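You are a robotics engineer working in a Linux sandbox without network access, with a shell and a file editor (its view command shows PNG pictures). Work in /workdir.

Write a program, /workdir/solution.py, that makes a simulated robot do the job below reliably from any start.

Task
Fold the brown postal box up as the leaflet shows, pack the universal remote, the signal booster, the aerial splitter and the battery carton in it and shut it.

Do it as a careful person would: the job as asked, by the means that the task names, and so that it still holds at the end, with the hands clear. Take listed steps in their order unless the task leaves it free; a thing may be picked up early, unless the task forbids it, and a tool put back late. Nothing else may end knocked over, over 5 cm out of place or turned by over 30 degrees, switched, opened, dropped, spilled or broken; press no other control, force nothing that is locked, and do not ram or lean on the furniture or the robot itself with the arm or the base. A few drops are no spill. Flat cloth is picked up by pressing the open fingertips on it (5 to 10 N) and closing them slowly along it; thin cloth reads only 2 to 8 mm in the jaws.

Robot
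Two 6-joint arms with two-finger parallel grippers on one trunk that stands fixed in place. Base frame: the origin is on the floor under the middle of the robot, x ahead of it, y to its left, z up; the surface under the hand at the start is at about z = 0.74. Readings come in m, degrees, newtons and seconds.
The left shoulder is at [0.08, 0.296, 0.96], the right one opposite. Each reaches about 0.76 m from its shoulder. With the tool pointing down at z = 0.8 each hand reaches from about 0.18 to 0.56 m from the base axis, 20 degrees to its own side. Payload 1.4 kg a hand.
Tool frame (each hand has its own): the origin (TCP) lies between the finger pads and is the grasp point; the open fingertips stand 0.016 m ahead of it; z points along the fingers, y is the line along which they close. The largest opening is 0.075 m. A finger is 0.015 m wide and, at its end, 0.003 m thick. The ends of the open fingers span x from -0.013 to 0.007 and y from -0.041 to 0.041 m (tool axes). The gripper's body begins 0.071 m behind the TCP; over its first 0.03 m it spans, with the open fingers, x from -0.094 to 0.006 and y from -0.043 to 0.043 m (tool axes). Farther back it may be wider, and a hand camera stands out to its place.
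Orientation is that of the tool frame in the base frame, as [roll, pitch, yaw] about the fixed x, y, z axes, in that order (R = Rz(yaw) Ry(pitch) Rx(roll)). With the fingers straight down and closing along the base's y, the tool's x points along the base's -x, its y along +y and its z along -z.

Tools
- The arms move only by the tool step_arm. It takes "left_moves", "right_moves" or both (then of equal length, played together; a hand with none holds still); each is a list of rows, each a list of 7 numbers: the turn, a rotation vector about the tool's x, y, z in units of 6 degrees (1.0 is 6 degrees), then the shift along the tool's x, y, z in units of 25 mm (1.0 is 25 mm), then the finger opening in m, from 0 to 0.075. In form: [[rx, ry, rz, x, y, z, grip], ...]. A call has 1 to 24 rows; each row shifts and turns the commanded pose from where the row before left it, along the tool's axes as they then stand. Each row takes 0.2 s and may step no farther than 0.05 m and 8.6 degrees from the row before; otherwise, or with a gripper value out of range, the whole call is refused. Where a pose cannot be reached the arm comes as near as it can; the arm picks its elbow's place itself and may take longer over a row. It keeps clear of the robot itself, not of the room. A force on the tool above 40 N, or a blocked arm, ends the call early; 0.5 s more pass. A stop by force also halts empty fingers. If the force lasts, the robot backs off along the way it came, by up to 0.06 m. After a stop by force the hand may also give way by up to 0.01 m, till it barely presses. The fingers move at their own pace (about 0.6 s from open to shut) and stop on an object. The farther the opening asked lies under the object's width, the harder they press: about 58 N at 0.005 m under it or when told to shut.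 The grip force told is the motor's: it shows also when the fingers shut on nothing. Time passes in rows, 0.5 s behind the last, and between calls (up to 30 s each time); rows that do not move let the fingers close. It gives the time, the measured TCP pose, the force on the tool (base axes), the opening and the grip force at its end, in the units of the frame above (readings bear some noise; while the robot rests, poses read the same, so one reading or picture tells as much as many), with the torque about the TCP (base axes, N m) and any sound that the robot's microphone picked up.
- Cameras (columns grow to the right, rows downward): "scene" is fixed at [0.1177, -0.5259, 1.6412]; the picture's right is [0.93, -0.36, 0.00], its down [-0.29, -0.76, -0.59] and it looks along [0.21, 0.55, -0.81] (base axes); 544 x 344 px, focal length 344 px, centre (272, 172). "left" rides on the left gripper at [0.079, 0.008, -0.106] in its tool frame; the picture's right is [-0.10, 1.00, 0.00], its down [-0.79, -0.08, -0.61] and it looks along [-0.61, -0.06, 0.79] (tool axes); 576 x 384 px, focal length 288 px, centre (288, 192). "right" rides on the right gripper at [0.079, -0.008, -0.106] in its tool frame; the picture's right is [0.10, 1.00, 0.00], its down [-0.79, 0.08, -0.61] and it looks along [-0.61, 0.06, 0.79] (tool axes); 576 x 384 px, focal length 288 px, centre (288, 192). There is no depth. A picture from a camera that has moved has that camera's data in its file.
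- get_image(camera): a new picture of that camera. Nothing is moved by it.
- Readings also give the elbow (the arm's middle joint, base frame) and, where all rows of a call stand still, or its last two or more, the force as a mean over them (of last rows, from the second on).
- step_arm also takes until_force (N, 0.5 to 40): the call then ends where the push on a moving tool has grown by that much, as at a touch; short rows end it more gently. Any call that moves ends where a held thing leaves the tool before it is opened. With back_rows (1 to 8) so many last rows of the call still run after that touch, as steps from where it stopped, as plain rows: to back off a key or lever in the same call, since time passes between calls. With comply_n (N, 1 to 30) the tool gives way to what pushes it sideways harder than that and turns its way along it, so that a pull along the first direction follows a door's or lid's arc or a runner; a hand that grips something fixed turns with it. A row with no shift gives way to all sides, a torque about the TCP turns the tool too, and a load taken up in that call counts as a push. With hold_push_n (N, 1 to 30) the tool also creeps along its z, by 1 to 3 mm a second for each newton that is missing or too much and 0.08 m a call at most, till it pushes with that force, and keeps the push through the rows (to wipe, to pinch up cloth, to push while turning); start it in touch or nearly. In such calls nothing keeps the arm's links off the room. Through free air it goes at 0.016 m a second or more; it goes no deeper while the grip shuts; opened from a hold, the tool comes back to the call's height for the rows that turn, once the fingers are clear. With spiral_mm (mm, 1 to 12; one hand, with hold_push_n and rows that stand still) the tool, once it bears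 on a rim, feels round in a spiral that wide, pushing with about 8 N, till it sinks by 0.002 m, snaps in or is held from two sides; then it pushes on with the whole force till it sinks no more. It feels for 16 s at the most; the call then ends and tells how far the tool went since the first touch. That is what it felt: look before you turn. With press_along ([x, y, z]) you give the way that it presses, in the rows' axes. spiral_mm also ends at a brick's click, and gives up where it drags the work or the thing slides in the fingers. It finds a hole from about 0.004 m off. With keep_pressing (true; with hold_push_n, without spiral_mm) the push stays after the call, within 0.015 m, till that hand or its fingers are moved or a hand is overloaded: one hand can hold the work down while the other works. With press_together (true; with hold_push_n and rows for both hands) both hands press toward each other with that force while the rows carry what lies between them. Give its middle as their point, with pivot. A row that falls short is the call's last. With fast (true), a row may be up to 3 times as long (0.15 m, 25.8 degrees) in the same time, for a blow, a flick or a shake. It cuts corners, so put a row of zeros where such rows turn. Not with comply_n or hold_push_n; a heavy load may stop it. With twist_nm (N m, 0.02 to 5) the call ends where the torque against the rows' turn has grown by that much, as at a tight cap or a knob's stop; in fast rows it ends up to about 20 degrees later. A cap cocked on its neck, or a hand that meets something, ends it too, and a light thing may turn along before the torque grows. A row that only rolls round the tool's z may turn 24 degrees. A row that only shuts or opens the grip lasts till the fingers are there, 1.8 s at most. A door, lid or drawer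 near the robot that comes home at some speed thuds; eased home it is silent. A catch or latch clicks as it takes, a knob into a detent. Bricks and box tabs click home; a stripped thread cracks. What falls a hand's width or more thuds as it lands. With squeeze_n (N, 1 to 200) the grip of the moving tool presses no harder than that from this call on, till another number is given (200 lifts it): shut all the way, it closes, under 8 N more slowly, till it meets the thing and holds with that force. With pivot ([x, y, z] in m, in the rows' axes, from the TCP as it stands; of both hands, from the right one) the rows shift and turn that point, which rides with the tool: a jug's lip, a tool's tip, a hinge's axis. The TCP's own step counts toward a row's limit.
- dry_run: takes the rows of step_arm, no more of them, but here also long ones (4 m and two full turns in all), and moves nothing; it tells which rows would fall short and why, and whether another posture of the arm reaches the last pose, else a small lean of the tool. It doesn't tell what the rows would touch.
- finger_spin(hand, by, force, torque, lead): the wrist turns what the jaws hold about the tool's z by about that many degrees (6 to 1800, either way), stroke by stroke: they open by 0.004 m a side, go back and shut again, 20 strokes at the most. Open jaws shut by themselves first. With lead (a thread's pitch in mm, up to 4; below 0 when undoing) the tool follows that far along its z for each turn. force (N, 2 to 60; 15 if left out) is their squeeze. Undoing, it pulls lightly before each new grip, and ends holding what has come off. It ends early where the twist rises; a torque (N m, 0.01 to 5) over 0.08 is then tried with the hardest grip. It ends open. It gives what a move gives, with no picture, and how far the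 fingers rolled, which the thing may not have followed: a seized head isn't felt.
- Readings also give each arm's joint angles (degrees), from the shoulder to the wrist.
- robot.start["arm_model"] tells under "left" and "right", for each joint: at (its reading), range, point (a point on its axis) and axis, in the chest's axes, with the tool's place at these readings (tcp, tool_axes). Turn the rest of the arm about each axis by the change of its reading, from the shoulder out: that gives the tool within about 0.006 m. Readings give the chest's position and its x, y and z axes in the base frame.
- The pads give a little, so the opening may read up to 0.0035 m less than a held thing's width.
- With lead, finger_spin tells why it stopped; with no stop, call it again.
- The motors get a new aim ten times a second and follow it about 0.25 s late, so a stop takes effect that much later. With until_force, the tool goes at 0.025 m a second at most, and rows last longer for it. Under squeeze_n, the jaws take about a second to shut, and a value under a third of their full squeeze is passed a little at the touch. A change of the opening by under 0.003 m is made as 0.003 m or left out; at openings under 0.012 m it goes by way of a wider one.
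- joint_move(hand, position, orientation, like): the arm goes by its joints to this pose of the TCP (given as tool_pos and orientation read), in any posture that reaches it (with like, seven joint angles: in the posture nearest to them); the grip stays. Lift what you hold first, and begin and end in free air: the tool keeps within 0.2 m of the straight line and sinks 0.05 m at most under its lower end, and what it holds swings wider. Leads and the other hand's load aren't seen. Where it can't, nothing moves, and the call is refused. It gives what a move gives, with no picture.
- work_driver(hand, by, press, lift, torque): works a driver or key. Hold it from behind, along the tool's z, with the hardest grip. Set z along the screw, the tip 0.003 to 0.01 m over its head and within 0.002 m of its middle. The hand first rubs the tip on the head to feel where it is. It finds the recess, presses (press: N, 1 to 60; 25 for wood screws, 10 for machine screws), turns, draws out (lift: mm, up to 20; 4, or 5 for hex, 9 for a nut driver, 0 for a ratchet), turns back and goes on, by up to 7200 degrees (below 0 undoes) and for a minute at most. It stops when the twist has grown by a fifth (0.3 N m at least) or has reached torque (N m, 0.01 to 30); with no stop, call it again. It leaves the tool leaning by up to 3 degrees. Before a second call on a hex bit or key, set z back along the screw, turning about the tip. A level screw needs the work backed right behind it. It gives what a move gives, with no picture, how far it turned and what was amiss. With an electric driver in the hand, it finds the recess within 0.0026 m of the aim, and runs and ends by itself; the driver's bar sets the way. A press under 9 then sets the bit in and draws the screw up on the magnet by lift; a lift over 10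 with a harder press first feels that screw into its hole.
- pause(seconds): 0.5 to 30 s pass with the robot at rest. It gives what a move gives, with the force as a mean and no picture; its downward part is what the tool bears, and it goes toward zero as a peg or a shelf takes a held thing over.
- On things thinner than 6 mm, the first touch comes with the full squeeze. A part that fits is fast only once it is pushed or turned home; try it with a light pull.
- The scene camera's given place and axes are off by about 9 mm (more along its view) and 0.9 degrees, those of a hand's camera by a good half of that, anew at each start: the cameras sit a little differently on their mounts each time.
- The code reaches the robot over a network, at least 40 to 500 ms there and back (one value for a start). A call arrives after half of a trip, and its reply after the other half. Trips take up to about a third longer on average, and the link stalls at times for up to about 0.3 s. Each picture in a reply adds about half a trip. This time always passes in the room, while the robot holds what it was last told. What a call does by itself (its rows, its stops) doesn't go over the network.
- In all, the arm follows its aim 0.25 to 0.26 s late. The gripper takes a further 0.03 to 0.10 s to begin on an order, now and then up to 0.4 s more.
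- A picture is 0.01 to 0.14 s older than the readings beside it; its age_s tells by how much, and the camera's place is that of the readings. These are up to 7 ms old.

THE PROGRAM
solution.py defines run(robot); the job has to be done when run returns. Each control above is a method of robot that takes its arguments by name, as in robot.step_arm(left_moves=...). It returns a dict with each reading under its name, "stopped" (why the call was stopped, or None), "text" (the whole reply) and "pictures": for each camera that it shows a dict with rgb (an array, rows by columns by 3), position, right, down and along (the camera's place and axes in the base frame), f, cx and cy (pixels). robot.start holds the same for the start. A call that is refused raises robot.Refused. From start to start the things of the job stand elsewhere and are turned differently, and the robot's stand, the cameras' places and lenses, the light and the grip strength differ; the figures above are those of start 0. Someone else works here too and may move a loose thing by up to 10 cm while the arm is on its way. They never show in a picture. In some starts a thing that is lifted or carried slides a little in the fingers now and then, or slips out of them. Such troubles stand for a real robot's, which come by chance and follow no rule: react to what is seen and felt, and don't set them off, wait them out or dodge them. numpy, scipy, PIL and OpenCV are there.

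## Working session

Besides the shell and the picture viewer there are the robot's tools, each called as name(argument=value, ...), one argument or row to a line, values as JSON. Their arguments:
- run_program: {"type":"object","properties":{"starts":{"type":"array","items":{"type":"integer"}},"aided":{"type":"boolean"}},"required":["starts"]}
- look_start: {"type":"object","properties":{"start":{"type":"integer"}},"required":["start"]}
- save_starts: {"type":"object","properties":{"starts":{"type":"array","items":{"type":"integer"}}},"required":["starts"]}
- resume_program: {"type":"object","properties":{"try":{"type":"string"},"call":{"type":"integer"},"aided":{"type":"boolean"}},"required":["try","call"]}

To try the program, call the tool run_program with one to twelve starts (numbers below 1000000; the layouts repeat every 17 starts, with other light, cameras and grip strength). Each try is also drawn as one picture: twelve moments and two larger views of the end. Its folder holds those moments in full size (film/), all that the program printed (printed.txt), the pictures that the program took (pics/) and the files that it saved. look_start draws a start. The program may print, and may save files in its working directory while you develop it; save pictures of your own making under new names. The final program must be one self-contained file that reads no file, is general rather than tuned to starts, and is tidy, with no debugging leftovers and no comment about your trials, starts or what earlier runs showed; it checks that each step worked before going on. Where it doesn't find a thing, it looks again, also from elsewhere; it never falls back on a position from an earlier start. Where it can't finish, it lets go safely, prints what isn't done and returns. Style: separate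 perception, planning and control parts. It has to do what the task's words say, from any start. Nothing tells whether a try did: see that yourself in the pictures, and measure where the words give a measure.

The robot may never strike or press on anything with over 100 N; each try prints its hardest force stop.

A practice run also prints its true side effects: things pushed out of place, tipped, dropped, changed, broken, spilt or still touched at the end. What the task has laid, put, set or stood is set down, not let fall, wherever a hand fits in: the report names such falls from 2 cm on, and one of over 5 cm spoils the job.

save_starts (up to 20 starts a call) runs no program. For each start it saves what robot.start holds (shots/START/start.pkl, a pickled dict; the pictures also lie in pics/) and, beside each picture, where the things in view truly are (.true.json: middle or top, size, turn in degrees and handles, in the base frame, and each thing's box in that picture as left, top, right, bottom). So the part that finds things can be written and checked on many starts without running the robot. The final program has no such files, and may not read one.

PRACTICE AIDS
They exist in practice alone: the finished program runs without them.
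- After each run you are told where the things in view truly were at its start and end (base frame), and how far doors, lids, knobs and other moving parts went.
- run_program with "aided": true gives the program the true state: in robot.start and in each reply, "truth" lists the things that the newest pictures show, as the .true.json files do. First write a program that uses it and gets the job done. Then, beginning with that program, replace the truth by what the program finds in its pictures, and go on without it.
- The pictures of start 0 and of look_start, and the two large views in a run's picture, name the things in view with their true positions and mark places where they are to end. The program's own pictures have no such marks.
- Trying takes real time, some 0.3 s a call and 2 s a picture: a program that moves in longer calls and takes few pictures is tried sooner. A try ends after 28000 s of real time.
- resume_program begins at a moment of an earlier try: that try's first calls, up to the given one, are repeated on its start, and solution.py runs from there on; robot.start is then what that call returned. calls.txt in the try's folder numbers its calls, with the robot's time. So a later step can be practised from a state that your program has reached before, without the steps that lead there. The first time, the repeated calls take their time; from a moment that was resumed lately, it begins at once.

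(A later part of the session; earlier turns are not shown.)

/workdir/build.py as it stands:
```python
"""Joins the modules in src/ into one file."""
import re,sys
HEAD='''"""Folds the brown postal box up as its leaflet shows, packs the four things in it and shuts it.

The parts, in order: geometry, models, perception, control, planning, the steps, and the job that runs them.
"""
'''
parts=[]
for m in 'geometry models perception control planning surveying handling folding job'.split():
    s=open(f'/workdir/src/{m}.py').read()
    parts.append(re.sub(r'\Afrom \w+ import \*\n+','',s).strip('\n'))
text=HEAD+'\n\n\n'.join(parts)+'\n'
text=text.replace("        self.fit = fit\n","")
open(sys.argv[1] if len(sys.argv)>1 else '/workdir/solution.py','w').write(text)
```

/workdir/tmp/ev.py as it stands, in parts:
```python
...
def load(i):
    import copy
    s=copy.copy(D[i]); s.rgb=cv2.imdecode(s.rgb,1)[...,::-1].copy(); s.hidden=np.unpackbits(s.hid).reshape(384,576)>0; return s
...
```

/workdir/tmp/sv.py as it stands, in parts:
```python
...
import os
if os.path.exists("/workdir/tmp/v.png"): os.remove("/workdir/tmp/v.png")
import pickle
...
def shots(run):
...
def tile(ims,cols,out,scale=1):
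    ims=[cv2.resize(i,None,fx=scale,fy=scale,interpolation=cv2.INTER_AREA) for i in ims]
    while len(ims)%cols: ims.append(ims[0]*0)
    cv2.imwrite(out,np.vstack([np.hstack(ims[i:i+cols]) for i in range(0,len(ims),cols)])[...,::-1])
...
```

run_program(
  starts=[33,26,34,35,36,37,44,47],
  aided=true,
)

```text
start 33: the program ran to its end; ended at 807 s after 466 calls; force stops 0; side effects: none; picture: runs/067_start33/film.png
truly, at the start (base frame, m): brown postal box middle [0.477, 0.02, 0.741], turned -155.0 degrees; universal remote middle [0.419, 0.284, 0.749], turned -83.0 degrees; brown postal box inside top [0.478, 0.018, 0.743], turned -155.0 degrees; signal booster middle [0.662, -0.392, 0.751], turned 103.0 degrees; aerial splitter middle [0.515, -0.357, 0.748], turned -169.0 degrees; battery carton middle [0.57, 0.285, 0.748], turned -81.0 degrees; brown postal box right front ear middle [0.317, 0.063, 0.741], turned to -0.0 degrees (shut 90.0, open 0.0); brown postal box wall top middle [0.42, 0.141, 0.741], turned to -0.0 degrees (shut 90.0, open 0.0); brown postal box inner wall middle [0.408, 0.166, 0.741], turned to -0.0 degrees (shut 90.0, open 0.0); brown postal box front wall middle [0.431, 0.116, 0.741], turned to -0.0 degrees (shut 90.0, open 0.0); brown postal box right back ear middle [0.408, -0.13, 0.741], turned to 0.0 degrees (shut 90.0, open 0.0); brown postal box right side middle [0.363, -0.034, 0.741], turned to 0.0 degrees (shut 90.0, open 0.0); brown postal box right lid wing middle [0.462, -0.22, 0.741], turned to 0.0 degrees (shut 90.0, open 0.0); brown postal box back wall middle [0.523, -0.076, 0.741], turned to -0.0 degrees (shut 90.0, open 0.0); brown postal box left front ear middle [0.545, 0.171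, 0.741], turned to -0.0 degrees (shut 90.0, open 0.0); brown postal box lid middle [0.566, -0.167, 0.741], turned to 0.0 degrees (shut 90.0, open 0.0)
truly, at the end (base frame, m): brown postal box middle [0.409, 0.052, 0.741], turned -177.0 degrees; universal remote middle [0.409, 0.083, 0.752], turned -87.0 degrees; brown postal box inside top [0.409, 0.05, 0.743], turned -177.0 degrees; aerial splitter middle [0.352, 0.02, 0.751], turned -87.0 degrees; battery carton middle [0.392, 0.022, 0.751], turned -7.0 degrees; brown postal box wall top middle [0.405, 0.131, 0.791], turned to 89.9 degrees (shut 90.0, open 0.0); brown postal box front wall middle [0.405, 0.134, 0.766], turned to 89.4 degrees (shut 90.0, open 0.0); brown postal box lid flap middle [0.405, 0.122, 0.768], turned to 86.2 degrees (shut 90.0, open 0.0); brown postal box right side middle [0.307, 0.047, 0.766], turned to 89.8 degrees (shut 90.0, open 0.0); brown postal box back wall middle [0.413, -0.03, 0.766], turned to 87.5 degrees (shut 90.0, open 0.0); brown postal box lid middle [0.409, 0.045, 0.789], turned to 93.5 degrees (shut 90.0, open 0.0); brown postal box left side middle [0.51, 0.057, 0.766], turned to 89.4 degrees (shut 90.0, open 0.0)
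truly, parts that move: brown postal box right front ear turns from 90 (shut) to 0 (open) degrees: -0 at the start, -71.6 to 159.1 on the way, 89.6 at the end; brown postal box wall top turns from 90 (shut) to 0 (open) degrees: -0 at the start, -0 to 97.7 on the way, 89.9 at the end; brown postal box inner wall turns from 90 (shut) to 0 (open) degrees: -0 at the start, -0 to 109.6 on the way, 89.3 at the end; brown postal box front wall turns from 90 (shut) to 0 (open) degrees: -0 at the start, -0.1 to 90.5 on the way, 89.4 at the end; brown postal box right back ear turns from 90 (shut) to 0 (open) degrees: 0 at the start, -71.6 to 161.7 on the way, 89.4 at the end; brown postal box right side turns from 90 (shut) to 0 (open) degrees: 0 at the start, 0 to 158.8 on the way, 89.8 at the end; brown postal box right lid wing turns from 90 (shut) to 0 (open) degrees: 0 at the start, 0 to 167.2 on the way, 91 at the end; brown postal box back wall turns from 90 (shut) to 0 (open) degrees: -0 at the start, -0 to 90.5 on the way, 87.5 at the end
OK 16 [] wing+=91 inner=89 bear+=89 rim=90 front=89 fear+=90 side+=90 fear-=90 lid=94 flap=86 back=88 side-=89 bear-=89 wing-=96

start 26: the program ran to its end; ended at 832 s after 469 calls; force stops 0; side effects: none; picture: runs/067_start26/film.png
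truly, at the start (base frame, m): brown postal box middle [0.499, 0.039, 0.741], turned 167.0 degrees; universal remote middle [0.713, 0.33, 0.749], turned 151.0 degrees; brown postal box inside top [0.499, 0.038, 0.743], turned 167.0 degrees; signal booster middle [0.583, -0.364, 0.751], turned 38.0 degrees; aerial splitter middle [0.352, -0.393, 0.748], turned 171.0 degrees; battery carton middle [0.468, 0.328, 0.748], turned -60.0 degrees; brown postal box right lid wing middle [0.337, -0.138, 0.741], turned to 0.0 degrees (shut 90.0, open 0.0); brown postal box right back ear middle [0.352, -0.034, 0.741], turned to 0.0 degrees (shut 90.0, open 0.0); brown postal box lid middle [0.451, -0.162, 0.741], turned to 0.0 degrees (shut 90.0, open 0.0); brown postal box back wall middle [0.474, -0.064, 0.741], turned to -0.0 degrees (shut 90.0, open 0.0); brown postal box lid flap middle [0.428, -0.256, 0.741], turned to 0.0 degrees (shut 90.0, open 0.0); brown postal box right side middle [0.376, 0.069, 0.741], turned to 0.0 degrees (shut 90.0, open 0.0); brown postal box left lid wing middle [0.563, -0.192, 0.741], turned to 0.0 degrees (shut 90.0, open 0.0); brown postal box left back ear middle [0.597, -0.093, 0.741], turned to 0.0 degrees (shut 90.0, open 0.0); brown postal box right front ear middle [0.401, 0.173, 0.741], turned to -0.0 degrees (shut 90.0, open 0.0); brown postal box front wall middle [0.524, 0.143, 0.741], turned to -0.0 degrees (shut 90.0, open 0.0)
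truly, at the end (base frame, m): brown postal box middle [0.376, 0.039, 0.741], turned -180.0 degrees; universal remote middle [0.382, 0.069, 0.752], turned 90.0 degrees; brown postal box inside top [0.376, 0.037, 0.743], turned -180.0 degrees; brown postal box wall top middle [0.375, 0.118, 0.791], turned to 89.5 degrees (shut 90.0, open 0.0); brown postal box front wall middle [0.375, 0.121, 0.766], turned to 89.4 degrees (shut 90.0, open 0.0); brown postal box inner wall middle [0.375, 0.114, 0.766], turned to 89.6 degrees (shut 90.0, open 0.0); brown postal box lid flap middle [0.375, 0.109, 0.767], turned to 86.0 degrees (shut 90.0, open 0.0); brown postal box right side middle [0.274, 0.039, 0.766], turned to 90.1 degrees (shut 90.0, open 0.0); brown postal box back wall middle [0.376, -0.044, 0.766], turned to 87.5 degrees (shut 90.0, open 0.0); brown postal box lid middle [0.376, 0.032, 0.789], turned to 93.7 degrees (shut 90.0, open 0.0); brown postal box left side middle [0.477, 0.039, 0.766], turned to 89.9 degrees (shut 90.0, open 0.0)
truly, parts that move: brown postal box right lid wing turns from 90 (shut) to 0 (open) degrees: 0 at the start, 0 to 163.8 on the way, 90.2 at the end; brown postal box right back ear turns from 90 (shut) to 0 (open) degrees: 0 at the start, -68.4 to 161.3 on the way, 89.4 at the end; brown postal box lid turns from 90 (shut) to 0 (open) degrees: 0 at the start, 0 to 93.7 on the way, 93.7 at the end; brown postal box back wall turns from 90 (shut) to 0 (open) degrees: -0 at the start, -0.1 to 90.5 on the way, 87.5 at the end; brown postal box lid flap turns from 90 (shut) to 0 (open) degrees: 0 at the start, 0 to 116.2 on the way, 86 at the end; brown postal box right side turns from 90 (shut) to 0 (open) degrees: 0 at the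 start, 0 to 157.9 on the way, 90.1 at the end; brown postal box left lid wing turns from 90 (shut) to 0 (open) degrees: 0 at the start, 0 to 170.1 on the way, 94.4 at the end; brown postal box left back ear turns from 90 (shut) to 0 (open) degrees: 0 at the start, -72.6 to 166.5 on the way, 89.4 at the end
OK 16 ['[365] packing the battery carton: the battery carton slipped out of the fingers'] flap=86 fear+=90 wing+=90 lid=94 side+=90 inner=90 rim=90 front=89 bear+=89 wing-=94 back=88 bear-=89 side-=90 fear-=90

start 34: the program ran to its end; ended at 817 s after 451 calls; force stops 0; side effects: none; picture: runs/067_start34/film.png
truly, at the start (base frame, m): brown postal box middle [0.321, 0.082, 0.741], turned -177.0 degrees; universal remote middle [0.435, 0.46, 0.749], turned -163.0 degrees; brown postal box inside top [0.321, 0.081, 0.743], turned -177.0 degrees; signal booster middle [0.614, -0.173, 0.751], turned -76.0 degrees; aerial splitter middle [0.363, -0.322, 0.748], turned 140.0 degrees; battery carton middle [0.243, 0.437, 0.748], turned -157.0 degrees; brown postal box front wall middle [0.315, 0.188, 0.741], turned to -0.0 degrees (shut 90.0, open 0.0); brown postal box wall top middle [0.314, 0.216, 0.741], turned to -0.0 degrees (shut 90.0, open 0.0); brown postal box inner wall middle [0.312, 0.244, 0.741], turned to -0.0 degrees (shut 90.0, open 0.0); brown postal box lid flap middle [0.337, -0.221, 0.741], turned to 0.0 degrees (shut 90.0, open 0.0); brown postal box right side middle [0.195, 0.075, 0.741], turned to 0.0 degrees (shut 90.0, open 0.0); brown postal box left front ear middle [0.441, 0.196, 0.741], turned to -0.0 degrees (shut 90.0, open 0.0); brown postal box left side middle [0.447, 0.089, 0.741], turned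 to 0.0 degrees (shut 90.0, open 0.0); brown postal box back wall middle [0.327, -0.024, 0.741], turned to -0.0 degrees (shut 90.0, open 0.0); brown postal box right back ear middle [0.201, -0.03, 0.741], turned to 0.0 degrees (shut 90.0, open 0.0); brown postal box lid middle [0.332, -0.125, 0.741], turned to 0.0 degrees (shut 90.0, open 0.0)
truly, at the end (base frame, m): brown postal box middle [0.404, 0.048, 0.741], turned 179.0 degrees; universal remote middle [0.409, 0.08, 0.752], turned 88.0 degrees; brown postal box wall top middle [0.406, 0.127, 0.791], turned to 90.5 degrees (shut 90.0, open 0.0); brown postal box front wall middle [0.406, 0.13, 0.766], turned to 89.4 degrees (shut 90.0, open 0.0); brown postal box lid flap middle [0.406, 0.119, 0.765], turned to 85.4 degrees (shut 90.0, open 0.0); brown postal box right side middle [0.303, 0.051, 0.766], turned to 89.9 degrees (shut 90.0, open 0.0); brown postal box lid middle [0.404, 0.042, 0.788], turned to 94.3 degrees (shut 90.0, open 0.0); brown postal box back wall middle [0.402, -0.034, 0.766], turned to 87.8 degrees (shut 90.0, open 0.0); brown postal box left side middle [0.506, 0.046, 0.766], turned to 89.6 degrees (shut 90.0, open 0.0)
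truly, parts that move: brown postal box front wall turns from 90 (shut) to 0 (open) degrees: -0 at the start, -0.1 to 91 on the way, 89.4 at the end; brown postal box wall top turns from 90 (shut) to 0 (open) degrees: -0 at the start, -0 to 96.7 on the way, 90.5 at the end; brown postal box inner wall turns from 90 (shut) to 0 (open) degrees: -0 at the start, -0 to 110.3 on the way, 88.7 at the end; brown postal box lid flap turns from 90 (shut) to 0 (open) degrees: 0 at the start, 0 to 119.5 on the way, 85.4 at the end; brown postal box right side turns from 90 (shut) to 0 (open) degrees: 0 at the start, 0 to 158.2 on the way, 89.9 at the end; brown postal box left front ear turns from 90 (shut) to 0 (open) degrees: -0 at the start, -48.3 to 163 on the way, 89.6 at the end; brown postal box left side turns from 90 (shut) to 0 (open) degrees: 0 at the start, 0 to 151.8 on the way, 89.6 at the end; brown postal box back wall turns from 90 (shut) to 0 (open) degrees: -0 at the start, -0 to 90.5 on the way, 87.8 at the end
OK 16 [] inner=89 flap=85 rim=90 front=89 fear-=90 lid=94 wing+=90 wing-=96 side+=90 side-=90 back=88 bear-=90 fear+=90 bear+=90

start 35: the program ran to its end; ended at 297 s after 192 calls; force stops 0; side effects: none; picture: runs/067_start35/film.png
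truly, at the start (base frame, m): brown postal box middle [0.376, 0.072, 0.741], turned 159.0 degrees; universal remote middle [0.28, 0.308, 0.749], turned 118.0 degrees; brown postal box inside top [0.375, 0.07, 0.743], turned 159.0 degrees; signal booster middle [0.454, -0.416, 0.751], turned 97.0 degrees; aerial splitter middle [0.278, -0.353, 0.748], turned 133.0 degrees; battery carton middle [0.478, 0.362, 0.748], turned -97.0 degrees; brown postal box lid middle [0.301, -0.121, 0.741], turned to 0.0 degrees (shut 90.0, open 0.0); brown postal box back wall middle [0.337, -0.027, 0.741], turned to -0.0 degrees (shut 90.0, open 0.0); brown postal box left lid wing middle [0.408, -0.166, 0.741], turned to 0.0 degrees (shut 90.0, open 0.0); brown postal box left back ear middle [0.455, -0.072, 0.741], turned to 0.0 degrees (shut 90.0, open 0.0); brown postal box right lid wing middle [0.192, -0.082, 0.741], turned to 0.0 degrees (shut 90.0, open 0.0); brown postal box lid flap middle [0.266, -0.211, 0.741], turned to 0.0 degrees (shut 90.0, open 0.0); brown postal box right side middle [0.258, 0.118, 0.741], turned to 0.0 degrees (shut 90.0, open 0.0); brown postal box right back ear middle [0.22, 0.019, 0.741], turned to 0.0 degrees (shut 90.0, open 0.0); brown postal box right front ear middle [0.297, 0.218, 0.741], turned to -0.0 degrees (shut 90.0, open 0.0); brown postal box front wall middle [0.414, 0.171, 0.741], turned to -0.0 degrees (shut 90.0, open 0.0)
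truly, at the end (base frame, m): brown postal box middle [0.376, 0.072, 0.741], turned 159.0 degrees; universal remote middle [0.28, 0.308, 0.749], turned 118.0 degrees; brown postal box inside top [0.375, 0.07, 0.743], turned 159.0 degrees; signal booster middle [0.454, -0.416, 0.751], turned 97.0 degrees; aerial splitter middle [0.278, -0.353, 0.748], turned 133.0 degrees; battery carton middle [0.478, 0.362, 0.748], turned -97.0 degrees; brown postal box right front ear middle [0.297, 0.218, 0.741], turned to -0.0 degrees (shut 90.0, open 0.0); brown postal box lid flap middle [0.266, -0.211, 0.741], turned to 0.0 degrees (shut 90.0, open 0.0); brown postal box inner wall middle [0.434, 0.223, 0.741], turned to -0.0 degrees (shut 90.0, open 0.0); brown postal box wall top middle [0.424, 0.197, 0.741], turned to -0.0 degrees (shut 90.0, open 0.0); brown postal box front wall middle [0.414, 0.171, 0.741], turned to -0.0 degrees (shut 90.0, open 0.0); brown postal box left lid wing middle [0.408, -0.166, 0.741], turned to 0.0 degrees (shut 90.0, open 0.0); brown postal box lid middle [0.301, -0.121, 0.741], turned to 0.0 degrees (shut 90.0, open 0.0); brown postal box right side middle [0.258, 0.118, 0.741], turned to 0.0 degrees (shut 90.0, open 0.0); brown postal box right lid wing middle [0.192, -0.082, 0.741], turned to 0.0 degrees (shut 90.0, open 0.0); brown postal box left back ear middle [0.455, -0.072, 0.741], turned to 0.0 degrees (shut 90.0, open 0.0)
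truly, parts that move: brown postal box lid turns from 90 (shut) to 0 (open) degrees: 0 at the start, 0 to 0 on the way, 0 at the end; brown postal box back wall turns from 90 (shut) to 0 (open) degrees: -0 at the start, -0 to -0 on the way, -0 at the end; brown postal box left lid wing turns from 90 (shut) to 0 (open) degrees: 0 at the start, 0 to 0 on the way, 0 at the end; brown postal box left back ear turns from 90 (shut) to 0 (open) degrees: 0 at the start, 0 to 0 on the way, 0 at the end; brown postal box right lid wing turns from 90 (shut) to 0 (open) degrees: 0 at the start, 0 to 0 on the way, 0 at the end; brown postal box lid flap turns from 90 (shut) to 0 (open) degrees: 0 at the start, 0 to 0 on the way, 0 at the end; brown postal box right side turns from 90 (shut) to 0 (open) degrees: 0 at the start, 0 to 0 on the way, 0 at the end; brown postal box right back ear turns from 90 (shut) to 0 (open) degrees: 0 at the start, 0 to 0 on the way, 0 at the end
FAILED 0 ['[46] looking the table over: the pictures of the flat box do not agree', '[94] looking the table over: the pictures of the flat box do not agree', '[142] looking the table over: the pictures of the flat box do not agree', '[190] looking the table over: the pictures of the flat box do not agree']

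start 36: the program ran to its end; ended at 731 s after 437 calls; force stops 0; side effects: none; picture: runs/067_start36/film.png
truly, at the start (base frame, m): brown postal box middle [0.494, -0.02, 0.741], turned 163.0 degrees; universal remote middle [0.619, 0.35, 0.749], turned 53.0 degrees; brown postal box inside top [0.493, -0.021, 0.743], turned 163.0 degrees; signal booster middle [0.547, -0.428, 0.751], turned -12.0 degrees; aerial splitter middle [0.775, -0.311, 0.748], turned -102.0 degrees; battery carton middle [0.389, 0.297, 0.748], turned 36.0 degrees; brown postal box right front ear middle [0.403, 0.119, 0.741], turned to -0.0 degrees (shut 90.0, open 0.0); brown postal box right side middle [0.373, 0.016, 0.741], turned to 0.0 degrees (shut 90.0, open 0.0); brown postal box right lid wing middle [0.323, -0.188, 0.741], turned to 0.0 degrees (shut 90.0, open 0.0); brown postal box right back ear middle [0.343, -0.085, 0.741], turned to 0.0 degrees (shut 90.0, open 0.0); brown postal box lid middle [0.435, -0.218, 0.741], turned to 0.0 degrees (shut 90.0, open 0.0); brown postal box front wall middle [0.524, 0.082, 0.741], turned to -0.0 degrees (shut 90.0, open 0.0); brown postal box wall top middle [0.532, 0.109, 0.741], turned to -0.0 degrees (shut 90.0, open 0.0); brown postal box back wall middle [0.463, -0.122, 0.741], turned to -0.0 degrees (shut 90.0, open 0.0); brown postal box lid flap middle [0.407, -0.311, 0.741], turned to 0.0 degrees (shut 90.0, open 0.0); brown postal box inner wall middle [0.54, 0.135, 0.741], turned to -0.0 degrees (shut 90.0, open 0.0)
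truly, at the end (base frame, m): brown postal box middle [0.409, 0.025, 0.741], turned -178.0 degrees; universal remote middle [0.411, 0.055, 0.752], turned 90.0 degrees; brown postal box inside top [0.409, 0.024, 0.743], turned -178.0 degrees; signal booster middle [0.458, -0.007, 0.754], turned 92.0 degrees; aerial splitter middle [0.348, -0.004, 0.751], turned -89.0 degrees; battery carton middle [0.392, -0.007, 0.751], turned 2.0 degrees; brown postal box wall top middle [0.406, 0.104, 0.791], turned to 89.9 degrees (shut 90.0, open 0.0); brown postal box front wall middle [0.406, 0.107, 0.766], turned to 89.4 degrees (shut 90.0, open 0.0); brown postal box inner wall middle [0.406, 0.1, 0.766], turned to 89.2 degrees (shut 90.0, open 0.0); brown postal box lid flap middle [0.407, 0.095, 0.768], turned to 86.4 degrees (shut 90.0, open 0.0); brown postal box back wall middle [0.411, -0.057, 0.766], turned to 87.5 degrees (shut 90.0, open 0.0); brown postal box right side middle [0.307, 0.022, 0.766], turned to 89.7 degrees (shut 90.0, open 0.0); brown postal box right lid wing middle [0.312, 0.018, 0.77], turned to 91.5 degrees (shut 90.0, open 0.0); brown postal box lid middle [0.409, 0.018, 0.789], turned to 93.3 degrees (shut 90.0, open 0.0); brown postal box left side middle [0.51, 0.028, 0.766], turned to 89.4 degrees (shut 90.0, open 0.0)
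truly, parts that move: brown postal box right front ear turns from 90 (shut) to 0 (open) degrees: -0 at the start, -67.7 to 156.5 on the way, 89.6 at the end; brown postal box right side turns from 90 (shut) to 0 (open) degrees: 0 at the start, 0 to 157.6 on the way, 89.7 at the end; brown postal box right lid wing turns from 90 (shut) to 0 (open) degrees: 0 at the start, 0 to 166.3 on the way, 91.5 at the end; brown postal box right back ear turns from 90 (shut) to 0 (open) degrees: 0 at the start, -67.6 to 165.6 on the way, 89.4 at the end; brown postal box lid turns from 90 (shut) to 0 (open) degrees: 0 at the start, -0.1 to 93.3 on the way, 93.3 at the end; brown postal box front wall turns from 90 (shut) to 0 (open) degrees: -0 at the start, -0.1 to 90.7 on the way, 89.4 at the end; brown postal box wall top turns from 90 (shut) to 0 (open) degrees: -0 at the start, -0 to 97.6 on the way, 89.9 at the end; brown postal box back wall turns from 90 (shut) to 0 (open) degrees: -0 at the start, -0 to 90.5 on the way, 87.5 at the end
OK 16 [] flap=86 wing+=92 lid=93 fear+=90 bear+=89 back=88 wing-=96 inner=89 side+=90 rim=90 front=89 bear-=89 side-=89 fear-=90

start 37: the program ran to its end; ended at 765 s after 465 calls; force stops 0; side effects: none; picture: runs/067_start37/film.png
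truly, at the start (base frame, m): brown postal box middle [0.416, -0.015, 0.741], turned 144.0 degrees; universal remote middle [0.456, 0.324, 0.749], turned 77.0 degrees; brown postal box inside top [0.415, -0.016, 0.743], turned 144.0 degrees; signal booster middle [0.535, -0.367, 0.751], turned -104.0 degrees; aerial splitter middle [0.405, -0.43, 0.748], turned 140.0 degrees; battery carton middle [0.327, 0.412, 0.748], turned -145.0 degrees; brown postal box right side middle [0.313, 0.059, 0.741], turned to 0.0 degrees (shut 90.0, open 0.0); brown postal box right front ear middle [0.377, 0.146, 0.741], turned to -0.0 degrees (shut 90.0, open 0.0); brown postal box lid middle [0.294, -0.182, 0.741], turned to -0.0 degrees (shut 90.0, open 0.0); brown postal box back wall middle [0.353, -0.101, 0.741], turned to -0.0 degrees (shut 90.0, open 0.0); brown postal box left lid wing middle [0.385, -0.253, 0.741], turned to 0.0 degrees (shut 90.0, open 0.0); brown postal box left back ear middle [0.455, -0.174, 0.741], turned to 0.0 degrees (shut 90.0, open 0.0); brown postal box lid flap middle [0.237, -0.26, 0.741], turned to 0.0 degrees (shut 90.0, open 0.0); brown postal box right back ear middle [0.251, -0.026, 0.741], turned to 0.0 degrees (shut 90.0, open 0.0); brown postal box front wall middle [0.478, 0.071, 0.741], turned to -0.0 degrees (shut 90.0, open 0.0); brown postal box wall top middle [0.494, 0.094, 0.741], turned to -0.0 degrees (shut 90.0, open 0.0)
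truly, at the end (base frame, m): brown postal box middle [0.401, 0.053, 0.741], turned -180.0 degrees; universal remote middle [0.405, 0.084, 0.752], turned 90.0 degrees; brown postal box inside top [0.401, 0.051, 0.743], turned -180.0 degrees; signal booster middle [0.441, 0.023, 0.754], turned -89.0 degrees; aerial splitter middle [0.339, 0.027, 0.751], turned 89.0 degrees; battery carton middle [0.379, 0.025, 0.751], turned -180.0 degrees; brown postal box wall top middle [0.401, 0.131, 0.791], turned to 90.0 degrees (shut 90.0, open 0.0); brown postal box front wall middle [0.401, 0.134, 0.766], turned to 89.4 degrees (shut 90.0, open 0.0); brown postal box lid flap middle [0.401, 0.123, 0.769], turned to 86.6 degrees (shut 90.0, open 0.0); brown postal box right side middle [0.299, 0.053, 0.766], turned to 89.3 degrees (shut 90.0, open 0.0); brown postal box lid middle [0.401, 0.045, 0.79], turned to 93.1 degrees (shut 90.0, open 0.0); brown postal box back wall middle [0.401, -0.03, 0.766], turned to 87.5 degrees (shut 90.0, open 0.0); brown postal box left side middle [0.503, 0.053, 0.766], turned to 89.3 degrees (shut 90.0, open 0.0)
truly, parts that move: brown postal box right side turns from 90 (shut) to 0 (open) degrees: 0 at the start, 0 to 154.1 on the way, 89.3 at the end; brown postal box right front ear turns from 90 (shut) to 0 (open) degrees: -0 at the start, -56.1 to 162.1 on the way, 89.6 at the end; brown postal box lid turns from 90 (shut) to 0 (open) degrees: -0 at the start, -0.1 to 93.1 on the way, 93.1 at the end; brown postal box back wall turns from 90 (shut) to 0 (open) degrees: -0 at the start, -0 to 90.5 on the way, 87.5 at the end; brown postal box left lid wing turns from 90 (shut) to 0 (open) degrees: 0 at the start, 0 to 172 on the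 way, 95.7 at the end; brown postal box left back ear turns from 90 (shut) to 0 (open) degrees: 0 at the start, -39.1 to 168.2 on the way, 90 at the end; brown postal box lid flap turns from 90 (shut) to 0 (open) degrees: 0 at the start, 0 to 119.4 on the way, 86.6 at the end; brown postal box right back ear turns from 90 (shut) to 0 (open) degrees: 0 at the start, -56.1 to 160.7 on the way, 89.4 at the end
OK 16 [] flap=87 wing-=96 lid=93 fear+=90 bear-=90 back=88 side+=89 inner=89 bear+=89 rim=90 wing+=92 front=89 side-=89 fear-=90

start 44: the program ran to its end; ended at 786 s after 485 calls; force stops 0; side effects: none; picture: runs/067_start44/film.png
truly, at the start (base frame, m): brown postal box middle [0.477, 0.044, 0.741], turned -21.0 degrees; universal remote middle [0.414, 0.371, 0.749], turned 121.0 degrees; brown postal box inside top [0.477, 0.046, 0.743], turned -21.0 degrees; signal booster middle [0.53, -0.235, 0.751], turned -69.0 degrees; aerial splitter middle [0.345, -0.188, 0.748], turned -57.0 degrees; battery carton middle [0.512, 0.483, 0.748], turned -163.0 degrees; brown postal box left back ear middle [0.398, 0.189, 0.741], turned to 0.0 degrees (shut 90.0, open 0.0); brown postal box left lid wing middle [0.446, 0.282, 0.741], turned to 0.0 degrees (shut 90.0, open 0.0); brown postal box left side middle [0.359, 0.09, 0.741], turned to 0.0 degrees (shut 90.0, open 0.0); brown postal box back wall middle [0.516, 0.143, 0.741], turned to -0.0 degrees (shut 90.0, open 0.0); brown postal box lid middle [0.553, 0.237, 0.741], turned to 0.0 degrees (shut 90.0, open 0.0); brown postal box left front ear middle [0.32, -0.01, 0.741], turned to -0.0 degrees (shut 90.0, open 0.0); brown postal box lid flap middle [0.588, 0.327, 0.741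], turned to 0.0 degrees (shut 90.0, open 0.0); brown postal box front wall middle [0.438, -0.055, 0.741], turned to -0.0 degrees (shut 90.0, open 0.0); brown postal box inner wall middle [0.418, -0.106, 0.741], turned to -0.0 degrees (shut 90.0, open 0.0); brown postal box wall top middle [0.428, -0.081, 0.741], turned to -0.0 degrees (shut 90.0, open 0.0)
truly, at the end (base frame, m): brown postal box wall top middle [0.407, -0.126, 0.79], turned to 90.7 degrees (shut 90.0, open 0.0); brown postal box front wall middle [0.407, -0.13, 0.766], turned to 89.4 degrees (shut 90.0, open 0.0); brown postal box inner wall middle [0.407, -0.122, 0.766], turned to 88.5 degrees (shut 90.0, open 0.0); brown postal box lid flap middle [0.408, -0.119, 0.769], turned to 88.0 degrees (shut 90.0, open 0.0); brown postal box left side middle [0.308, -0.045, 0.766], turned to 89.7 degrees (shut 90.0, open 0.0); brown postal box left lid wing middle [0.312, -0.042, 0.771], turned to 89.9 degrees (shut 90.0, open 0.0); brown postal box back wall middle [0.411, 0.034, 0.766], turned to 88.7 degrees (shut 90.0, open 0.0); brown postal box lid middle [0.41, -0.042, 0.79], turned to 91.9 degrees (shut 90.0, open 0.0); brown postal box right side middle [0.511, -0.05, 0.766], turned to 89.3 degrees (shut 90.0, open 0.0)
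truly, parts that move: brown postal box left back ear turns from 90 (shut) to 0 (open) degrees: 0 at the start, -68.7 to 161.7 on the way, 89.5 at the end; brown postal box left lid wing turns from 90 (shut) to 0 (open) degrees: 0 at the start, 0 to 163.2 on the way, 89.9 at the end; brown postal box left side turns from 90 (shut) to 0 (open) degrees: 0 at the start, 0 to 157.9 on the way, 89.7 at the end; brown postal box back wall turns from 90 (shut) to 0 (open) degrees: -0 at the start, -0 to 90.5 on the way, 88.7 at the end; brown postal box lid turns from 90 (shut) to 0 (open) degrees: 0 at the start, 0 to 91.9 on the way, 91.9 at the end; brown postal box left front ear turns from 90 (shut) to 0 (open) degrees: -0 at the start, -68.7 to 148.4 on the way, 89.6 at the end; brown postal box lid flap turns from 90 (shut) to 0 (open) degrees: 0 at the start, 0 to 124.2 on the way, 88 at the end; brown postal box front wall turns from 90 (shut) to 0 (open) degrees: -0 at the start, -0.1 to 90.8 on the way, 89.4 at the end
OK 16 [] wing+=90 bear+=90 side+=90 inner=88 lid=92 rim=91 back=89 flap=88 front=89 fear+=90 bear-=90 wing-=96 side-=89 fear-=90

start 47: the program ran to its end; ended at 808 s after 430 calls; force stops 0; side effects: none; picture: runs/067_start47/film.png
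truly, at the start (base frame, m): brown postal box middle [0.487, 0.007, 0.741], turned -171.0 degrees; universal remote middle [0.593, 0.29, 0.749], turned 134.0 degrees; brown postal box inside top [0.487, 0.005, 0.743], turned -171.0 degrees; signal booster middle [0.435, -0.37, 0.751], turned -108.0 degrees; aerial splitter middle [0.392, -0.464, 0.748], turned 79.0 degrees; battery carton middle [0.455, 0.29, 0.748], turned -10.0 degrees; brown postal box right front ear middle [0.346, 0.094, 0.741], turned to -0.0 degrees (shut 90.0, open 0.0); brown postal box right back ear middle [0.378, -0.117, 0.741], turned to 0.0 degrees (shut 90.0, open 0.0); brown postal box right side middle [0.362, -0.012, 0.741], turned to 0.0 degrees (shut 90.0, open 0.0); brown postal box right lid wing middle [0.404, -0.219, 0.741], turned to 0.0 degrees (shut 90.0, open 0.0); brown postal box wall top middle [0.467, 0.139, 0.741], turned to -0.0 degrees (shut 90.0, open 0.0); brown postal box inner wall middle [0.463, 0.166, 0.741], turned to -0.0 degrees (shut 90.0, open 0.0); brown postal box front wall middle [0.471, 0.112, 0.741], turned to -0.0 degrees (shut 90.0, open 0.0); brown postal box back wall middle [0.503, -0.098, 0.741], turned to -0.0 degrees (shut 90.0, open 0.0); brown postal box lid middle [0.518, -0.198, 0.741], turned to 0.0 degrees (shut 90.0, open 0.0); brown postal box lid flap middle [0.532, -0.294, 0.741], turned to 0.0 degrees (shut 90.0, open 0.0)
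truly, at the end (base frame, m): brown postal box middle [0.406, 0.052, 0.741], turned -179.0 degrees; universal remote middle [0.406, 0.082, 0.752], turned 91.0 degrees; brown postal box inside top [0.406, 0.05, 0.743], turned -179.0 degrees; brown postal box wall top middle [0.406, 0.13, 0.791], turned to 90.5 degrees (shut 90.0, open 0.0); brown postal box front wall middle [0.406, 0.133, 0.766], turned to 89.4 degrees (shut 90.0, open 0.0); brown postal box inner wall middle [0.406, 0.126, 0.766], turned to 88.7 degrees (shut 90.0, open 0.0); brown postal box lid flap middle [0.406, 0.122, 0.768], turned to 87.4 degrees (shut 90.0, open 0.0); brown postal box right side middle [0.305, 0.051, 0.766], turned to 90.1 degrees (shut 90.0, open 0.0); brown postal box lid middle [0.406, 0.045, 0.789], turned to 92.5 degrees (shut 90.0, open 0.0); brown postal box back wall middle [0.407, -0.031, 0.766], turned to 88.4 degrees (shut 90.0, open 0.0); brown postal box left side middle [0.508, 0.053, 0.766], turned to 89.3 degrees (shut 90.0, open 0.0)
truly, parts that move: brown postal box right front ear turns from 90 (shut) to 0 (open) degrees: -0 at the start, -69.3 to 153 on the way, 89.6 at the end; brown postal box right back ear turns from 90 (shut) to 0 (open) degrees: 0 at the start, -69.3 to 162.3 on the way, 89.5 at the end; brown postal box right side turns from 90 (shut) to 0 (open) degrees: 0 at the start, 0 to 158.1 on the way, 90.1 at the end; brown postal box right lid wing turns from 90 (shut) to 0 (open) degrees: 0 at the start, 0 to 168.2 on the way, 90.6 at the end; brown postal box wall top turns from 90 (shut) to 0 (open) degrees: -0 at the start, -0 to 98 on the way, 90.5 at the end; brown postal box inner wall turns from 90 (shut) to 0 (open) degrees: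 -0 at the start, -0 to 109.7 on the way, 88.7 at the end; brown postal box front wall turns from 90 (shut) to 0 (open) degrees: -0 at the start, -0.1 to 90.6 on the way, 89.4 at the end; brown postal box back wall turns from 90 (shut) to 0 (open) degrees: -0 at the start, -0.1 to 90.5 on the way, 88.4 at the end
OK 16 [] wing+=91 bear+=90 inner=89 fear+=90 flap=87 rim=90 lid=92 front=89 back=88 side+=90 side-=89 fear-=90 wing-=96 bear-=90
```

```bash
cd /workdir
W=170 tmp/lg 067_start26 358 392; sed -n 290,349p src/perception.py; sed -n 58,108p src/perception.py
```

```text
 [358] SIGHT l battery carton q40.1 ov0.93 sh1.00 moved [0.2 0] err [-2.8 0.4]
 [359] t628 pick_up/reach 9 l p[467.1 332.8 107.7] F[-4 -1 0] o74.9 
 [360] t630 pack/pick_up 5 l p[463.9 333.4 62.3] F[0 1 2] o74.9 
 [361] SIGHT l battery carton q55.0 ov0.93 sh1.00 moved [-1.9 1.9] err [-4.7 2.2]
 [362] t632 pack/pick_up 8 l p[462.6 335.1 18.4] F[-1 1 2] o74.9 
 [363] t635 pack/pick_up 4 l p[463.3 334.7 18] F[2 0 2] o53.6 G11 
 [364] t636 pack/pick_up 2 l p[464.6 333.8 29.2] F[0 1 -2] o53.6 G10 
 [365] t639 put_in_box/carry 16 l p[424 288.7 83.8] F[1 0 -0] o24.1 stopped in row 5 (left hand): the held thing left the tool; the commanded pose is now the measured one
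TROUBLE packing the battery carton: the battery carton slipped out of the fingers [('put_in_box', 137), ('carry', 85), ('move', 152)]
 [366] t641 free_hands/withdraw 3 l p[423.9 288.5 83.8] F[0 -1 -1] o36.0 r p[286.1 -346.8 204.2] F[0 -0 0] o74.9 
 [367] t642 free_hands/withdraw 5 l p[417.9 297.2 129.8] F[0 0 -2] o36.0 
 [368] t643 free_hands/rise 1 l p[420.5 298 156.4] F[0 -0 -2] o36.0 r p[286.1 -346.8 204.2] F[0 0 -0] o74.9 
 [369] t644 stand_by/rise 1 l p[420.8 298.3 157.3] F[-3 -0 -2] o36.0 
 [370] t646 stand_by/reach 7 l p[277.7 344.8 199.6] F[3 0 0] o36.0 
 [371] ANCHOR left [2 -0.4 -1.2]
 [372] t650 look_closely/look_over 10 r p[279.3 -72.4 223.3] F[-2 -3 -3] o74.9 
 [373] ANCHOR right [-0.9 0.4 1.5]
 [374] LOOK r sup 312 ag 0 shift [0 0 0.2] dbox [-3.1 -1.7] be [-2.5 0.7] 0.5 | true bear+=87 side+=90 wing+=92 bear-=90 rim=90 inner=90 front=89 flap=62 | off {}
 [375] t652 stand_by/rise 1 r p[279.1 -73.9 222.5] F[-0 -0 0] o74.9 
 [376] t654 stand_by/reach 8 r p[280.7 -346.1 203.6] F[3 -0 0] o74.9 
 [377] t657 look_closely/look_over 11 l p[279 59.5 222.8] F[-3 4 -2] o74.9 
 [378] LOOK l sup 272 ag 2 shift [0.4 0.1 0.5] dbox [1.5 -0.4] be [-1 0.3] 0.5 | true side+=90 rim=90 bear+=87 flap=62 inner=90 front=89 wing+=92 fear-=90 bear-=90 | off 
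 [379] t659 stand_by/rise 1 l p[277.7 59.5 222.3] F[3 -2 1] o74.9 
 [380] t661 stand_by/reach 8 l p[271.5 343.6 201] F[2 1 1] o74.9 
 [381] t662 locate/rise 1 l p[272.2 344.5 200.3] F[-3 0 -1] o74.9 
 [382] t664 locate/reach 8 l p[433.6 325.9 130.7] F[-4 -0 -1] o74.9 
 [383] SIGHT l battery carton q36.3 ov0.92 sh1.00 moved [12.1 2.5] err [-1.8 0.9]
 [384] t667 pick_up/reach 8 l p[473.6 335.6 110.1] F[-4 -1 1] o74.9 
 [385] t668 pack/pick_up 5 l p[473.5 334.2 64] F[-1 -0 1] o74.9 
 [386] SIGHT l battery carton q55.4 ov0.93 sh1.00 moved [-2.3 0.2] err [-4.1 1.2]
 [387] t671 pack/pick_up 8 l p[472.4 335.1 20.7] F[-0 0 2] o74.9 
 [388] t674 pack/pick_up 4 l p[472.9 335.2 19.2] F[-4 -0 2] o53.6 G10 
 [389] t675 pack/pick_up 2 l p[472.4 335.6 29] F[1 -1 -4] o53.6 G10 
 [390] t679 put_in_box/carry 16 l p[360.4 14.7 88.6] F[-3 2 -1] o53.6 G10 
 [391] LOOK l sup 164 ag 0 shift [0.3 0 0.4] dbox [1.4 0.4] be [0.3 0.7] 0.9 | true bear+=87 side+=90 rim=90 bear-=90 inner=90 front=89 side-=90 fear-=90 | off {}
 [392] t682 pack/put_in_box 12 l p[355.7 15.2 22.2] F[-0 1 6] o53.6 G11 
def find_finger_ends(shots):
    """The pixels of the open fingers' ends, which stay dark in all of a hand's pictures."""
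    brightest = cv2.GaussianBlur(np.max([shot.rgb.max(2) for shot in shots], 0).astype(np.float32), (0, 0), 0.6)
    ends = []
    for u, v in shots[0].project(shots[0].given_mount, FINGER_ENDS).astype(int):
        window = brightest[v - 28:v + 45, u - 28:u + 28]
        level = 0.4 * np.percentile(window[-12:], 15) + 0.6 * np.median(window[:12])
        dark = cv2.resize(window, None, fx=4, fy=4, interpolation=cv2.INTER_CUBIC) < level
        _, labels = cv2.connectedComponents(dark.astype(np.uint8))
        rows, columns = np.nonzero(labels == np.bincount(labels[-1][dark[-1]], minlength=1).argmax())
        ends.append([u - 28.375 + columns[rows < rows.min() + 6].mean() / 4, v - 28.5 + rows.min() / 4])
    return np.array(ends)


def calibrate(shots, box):
    """From both hands' pictures of the flat blank: the box frame, each arm's joint offsets and camera mount, and
    how many pictures agree with that for the hand that has fewer."""
    own = {hand: [shot for shot in shots if shot.name == hand] for hand in SIDE}
    ends = {hand: find_finger_ends(own[hand]) for hand in SIDE}

    def state(x):
        errors = dict(zip(SIDE, x[3:].reshape(2, 12) * CALIBRATION_SPREAD))
        return (box @ pose(vec(*x[:2]) * 0.05, rot(EZ, 10 * x[2])),
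                {hand: (e[:6], own[hand][0].given_mount @ pose(e[6:9], exp_rot(e[9:]))) for hand, e in errors.items()})

    def cameras(x):
        frame, arms = state(x)
        return [inv(frame) @ forward(shot.name, q + arms[shot.name][0]) @ arms[shot.name][1]
                for shot, q in zip(shots, joints)]

    def residuals(x):
        misses = [inv(fit.camera) @ camera for fit, camera in zip(fits, cameras(x))]
        views = [weight @ np.r_[miss[:3, 3], log_rot(miss[:3, :3])] for weight, miss in zip(weights, misses)]
        fingers = [(own[hand][0].project(mount, FINGER_ENDS) - ends[hand]).ravel() * 3
                   for hand, (_, mount) in state(x)[1].items()]
        return np.concatenate(views + fingers + [x])

    joints = [shot.joints + sag(shot.name, shot.joints) for shot in shots]
    x = np.zeros(27)
    for play, reaches in (((0.012, 3.0), (36, 24, 14, 8, 4, 3)), ((0.006, 1.5), (14, 8, 4, 3))):
        fits = [OutlineFit(shot, camera, np.eye(4), FLAT, {}, (0, 0), play, reaches)
                for shot, camera in zip(shots, cameras(x))]
        weights = [np.linalg.cholesky(np.linalg.inv(fit.camera_covariance + ARM_PLAY)).T for fit in fits]
        x, _ = least_squares(residuals, x, 6 * len(shots), 2.5, rounds=5)
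    agree = [shot.name for shot, fit, camera in zip(shots, fits, cameras(x))
             if fit.support > 40 + 3 * fit.against and gap(fit.camera, camera)[0] < 0.005]
    return (*state(x), min(agree.count(hand) for hand in SIDE))


# ---- The things to pack ----------------------------------------------------------------------------------------------

def find_gripper(shots):
    """The pixels that the open gripper covers: those that are dark in all of a hand's pictures."""
    brightest = cv2.GaussianBlur(np.max([shot.rgb.max(2) for shot in shots], 0), (0, 0), 1.0)
    dark = brightest < 0.62 * np.median(brightest[:120])
    _, labels = cv2.connectedComponents(dark.astype(np.uint8))
    covered = (dark & np.isin(labels, labels[-1])).astype(np.uint8)
    return cv2.dilate(cv2.morphologyEx(covered, cv2.MORPH_CLOSE, np.ones((11, 11))), np.ones((7, 7))) > 0


def white_balance(shots):
    """Gains that make the mean of the card's brown and the table's blue grey."""
    masks = [shot.card_and_table() for shot in shots]
    brown, blue = (np.vstack([shot.rgb[mask[k]][::7] for shot, mask in zip(shots, masks)]) + 1.0 for k in (0, 1))
    if min(len(brown), len(blue)) < 200:
        return np.ones(3)
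    cast = sum(np.median(np.log(rgb) - np.log(rgb).mean(1, keepdims=True), 0) for rgb in (brown, blue)) / 2
    return np.exp(-cast)


# ---- The table, seen from above --------------------------------------------------------------------------------------

CELL = 0.003
MAP_ORIGIN = np.array([-0.05, -0.85])
MAP = MAP_ORIGIN + CELL * np.moveaxis(np.mgrid[:370, :567], 0, -1)


def from_above(shot, image, places, height):
    """An image of the shot's size, sampled where these places at that height appear in it; 0 outside."""
    points = np.concatenate([places, np.full(places.shape[:-1] + (1,), height)], -1)
    pixels = shot.project(shot.camera, points).astype(np.float32)
    return cv2.remap(image.astype(np.float32), pixels[..., 0], pixels[..., 1], cv2.INTER_LINEAR)


def table_map(shots):
    """For each cell of the map, how often it was seen as card and how often as table."""
    return sum(from_above(shot, np.dstack(shot.card_and_table()), MAP, TABLE) for shot in shots)


def shadow(folds, lid_heading, half):
    """The cells around the floor's middle that the box covers, seen from above."""
    R, shape = box_frame(0, 0, lid_heading)[:3, :3], np.zeros((2 * half + 1,) * 2, np.uint8)
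    for name, T in panel_poses(folds).items():
        outline = apply(T, np.c_[PANELS[name][3], 0 * PANELS[name][3][:, 0]]) @ R.T
        cv2.fillPoly(shape, [np.round(outline[:, 1::-1] / CELL + half).astype(np.int32)], 1)
    return shape


def find_box(shots, states, lid_headings, half=130):
    """The box frame at which the box, folded in one of these ways, fits the brown on the table best, and how well."""
    card, table = np.moveaxis(table_map(shots), -1, 0)
    evidence = cv2.copyMakeBorder(np.clip(card - table, -1, 1), 60, 60, 0, 0, cv2.BORDER_CONSTANT)
    found = []
    for folds, lid_heading in product(states, lid_headings):
        shape = shadow(folds, lid_heading, half)
        template = 2.0 * shape - cv2.dilate(shape, np.ones((15, 15)))
        _, score, _, (j, i) = cv2.minMaxLoc(cv2.matchTemplate(evidence, template.astype(np.float32), cv2.TM_CCORR))
        found.append((score, *(MAP_ORIGIN + CELL * np.array([i + half - 60, j + half])), lid_heading, shape.sum()))
    score, *place, area = max(found)
    return box_frame(*place), score / area
```

```bash
cd /workdir/tmp; python - <<'E'
from sv import *
S=pickle.load(open('/workdir/runs/067_start35/shots.pkl','rb'))
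ims=[]
for s in S[:20]:
    im=cv2.imdecode(s.rgb,1)[...,::-1].copy(); cv2.putText(im,f'{s.name} {s.n}',(5,24),0,.9,(255,255,0),2); ims.append(im)
tile(ims,5,'/workdir/tmp/v.png',0.5)
E
```

```text
(no output)
```

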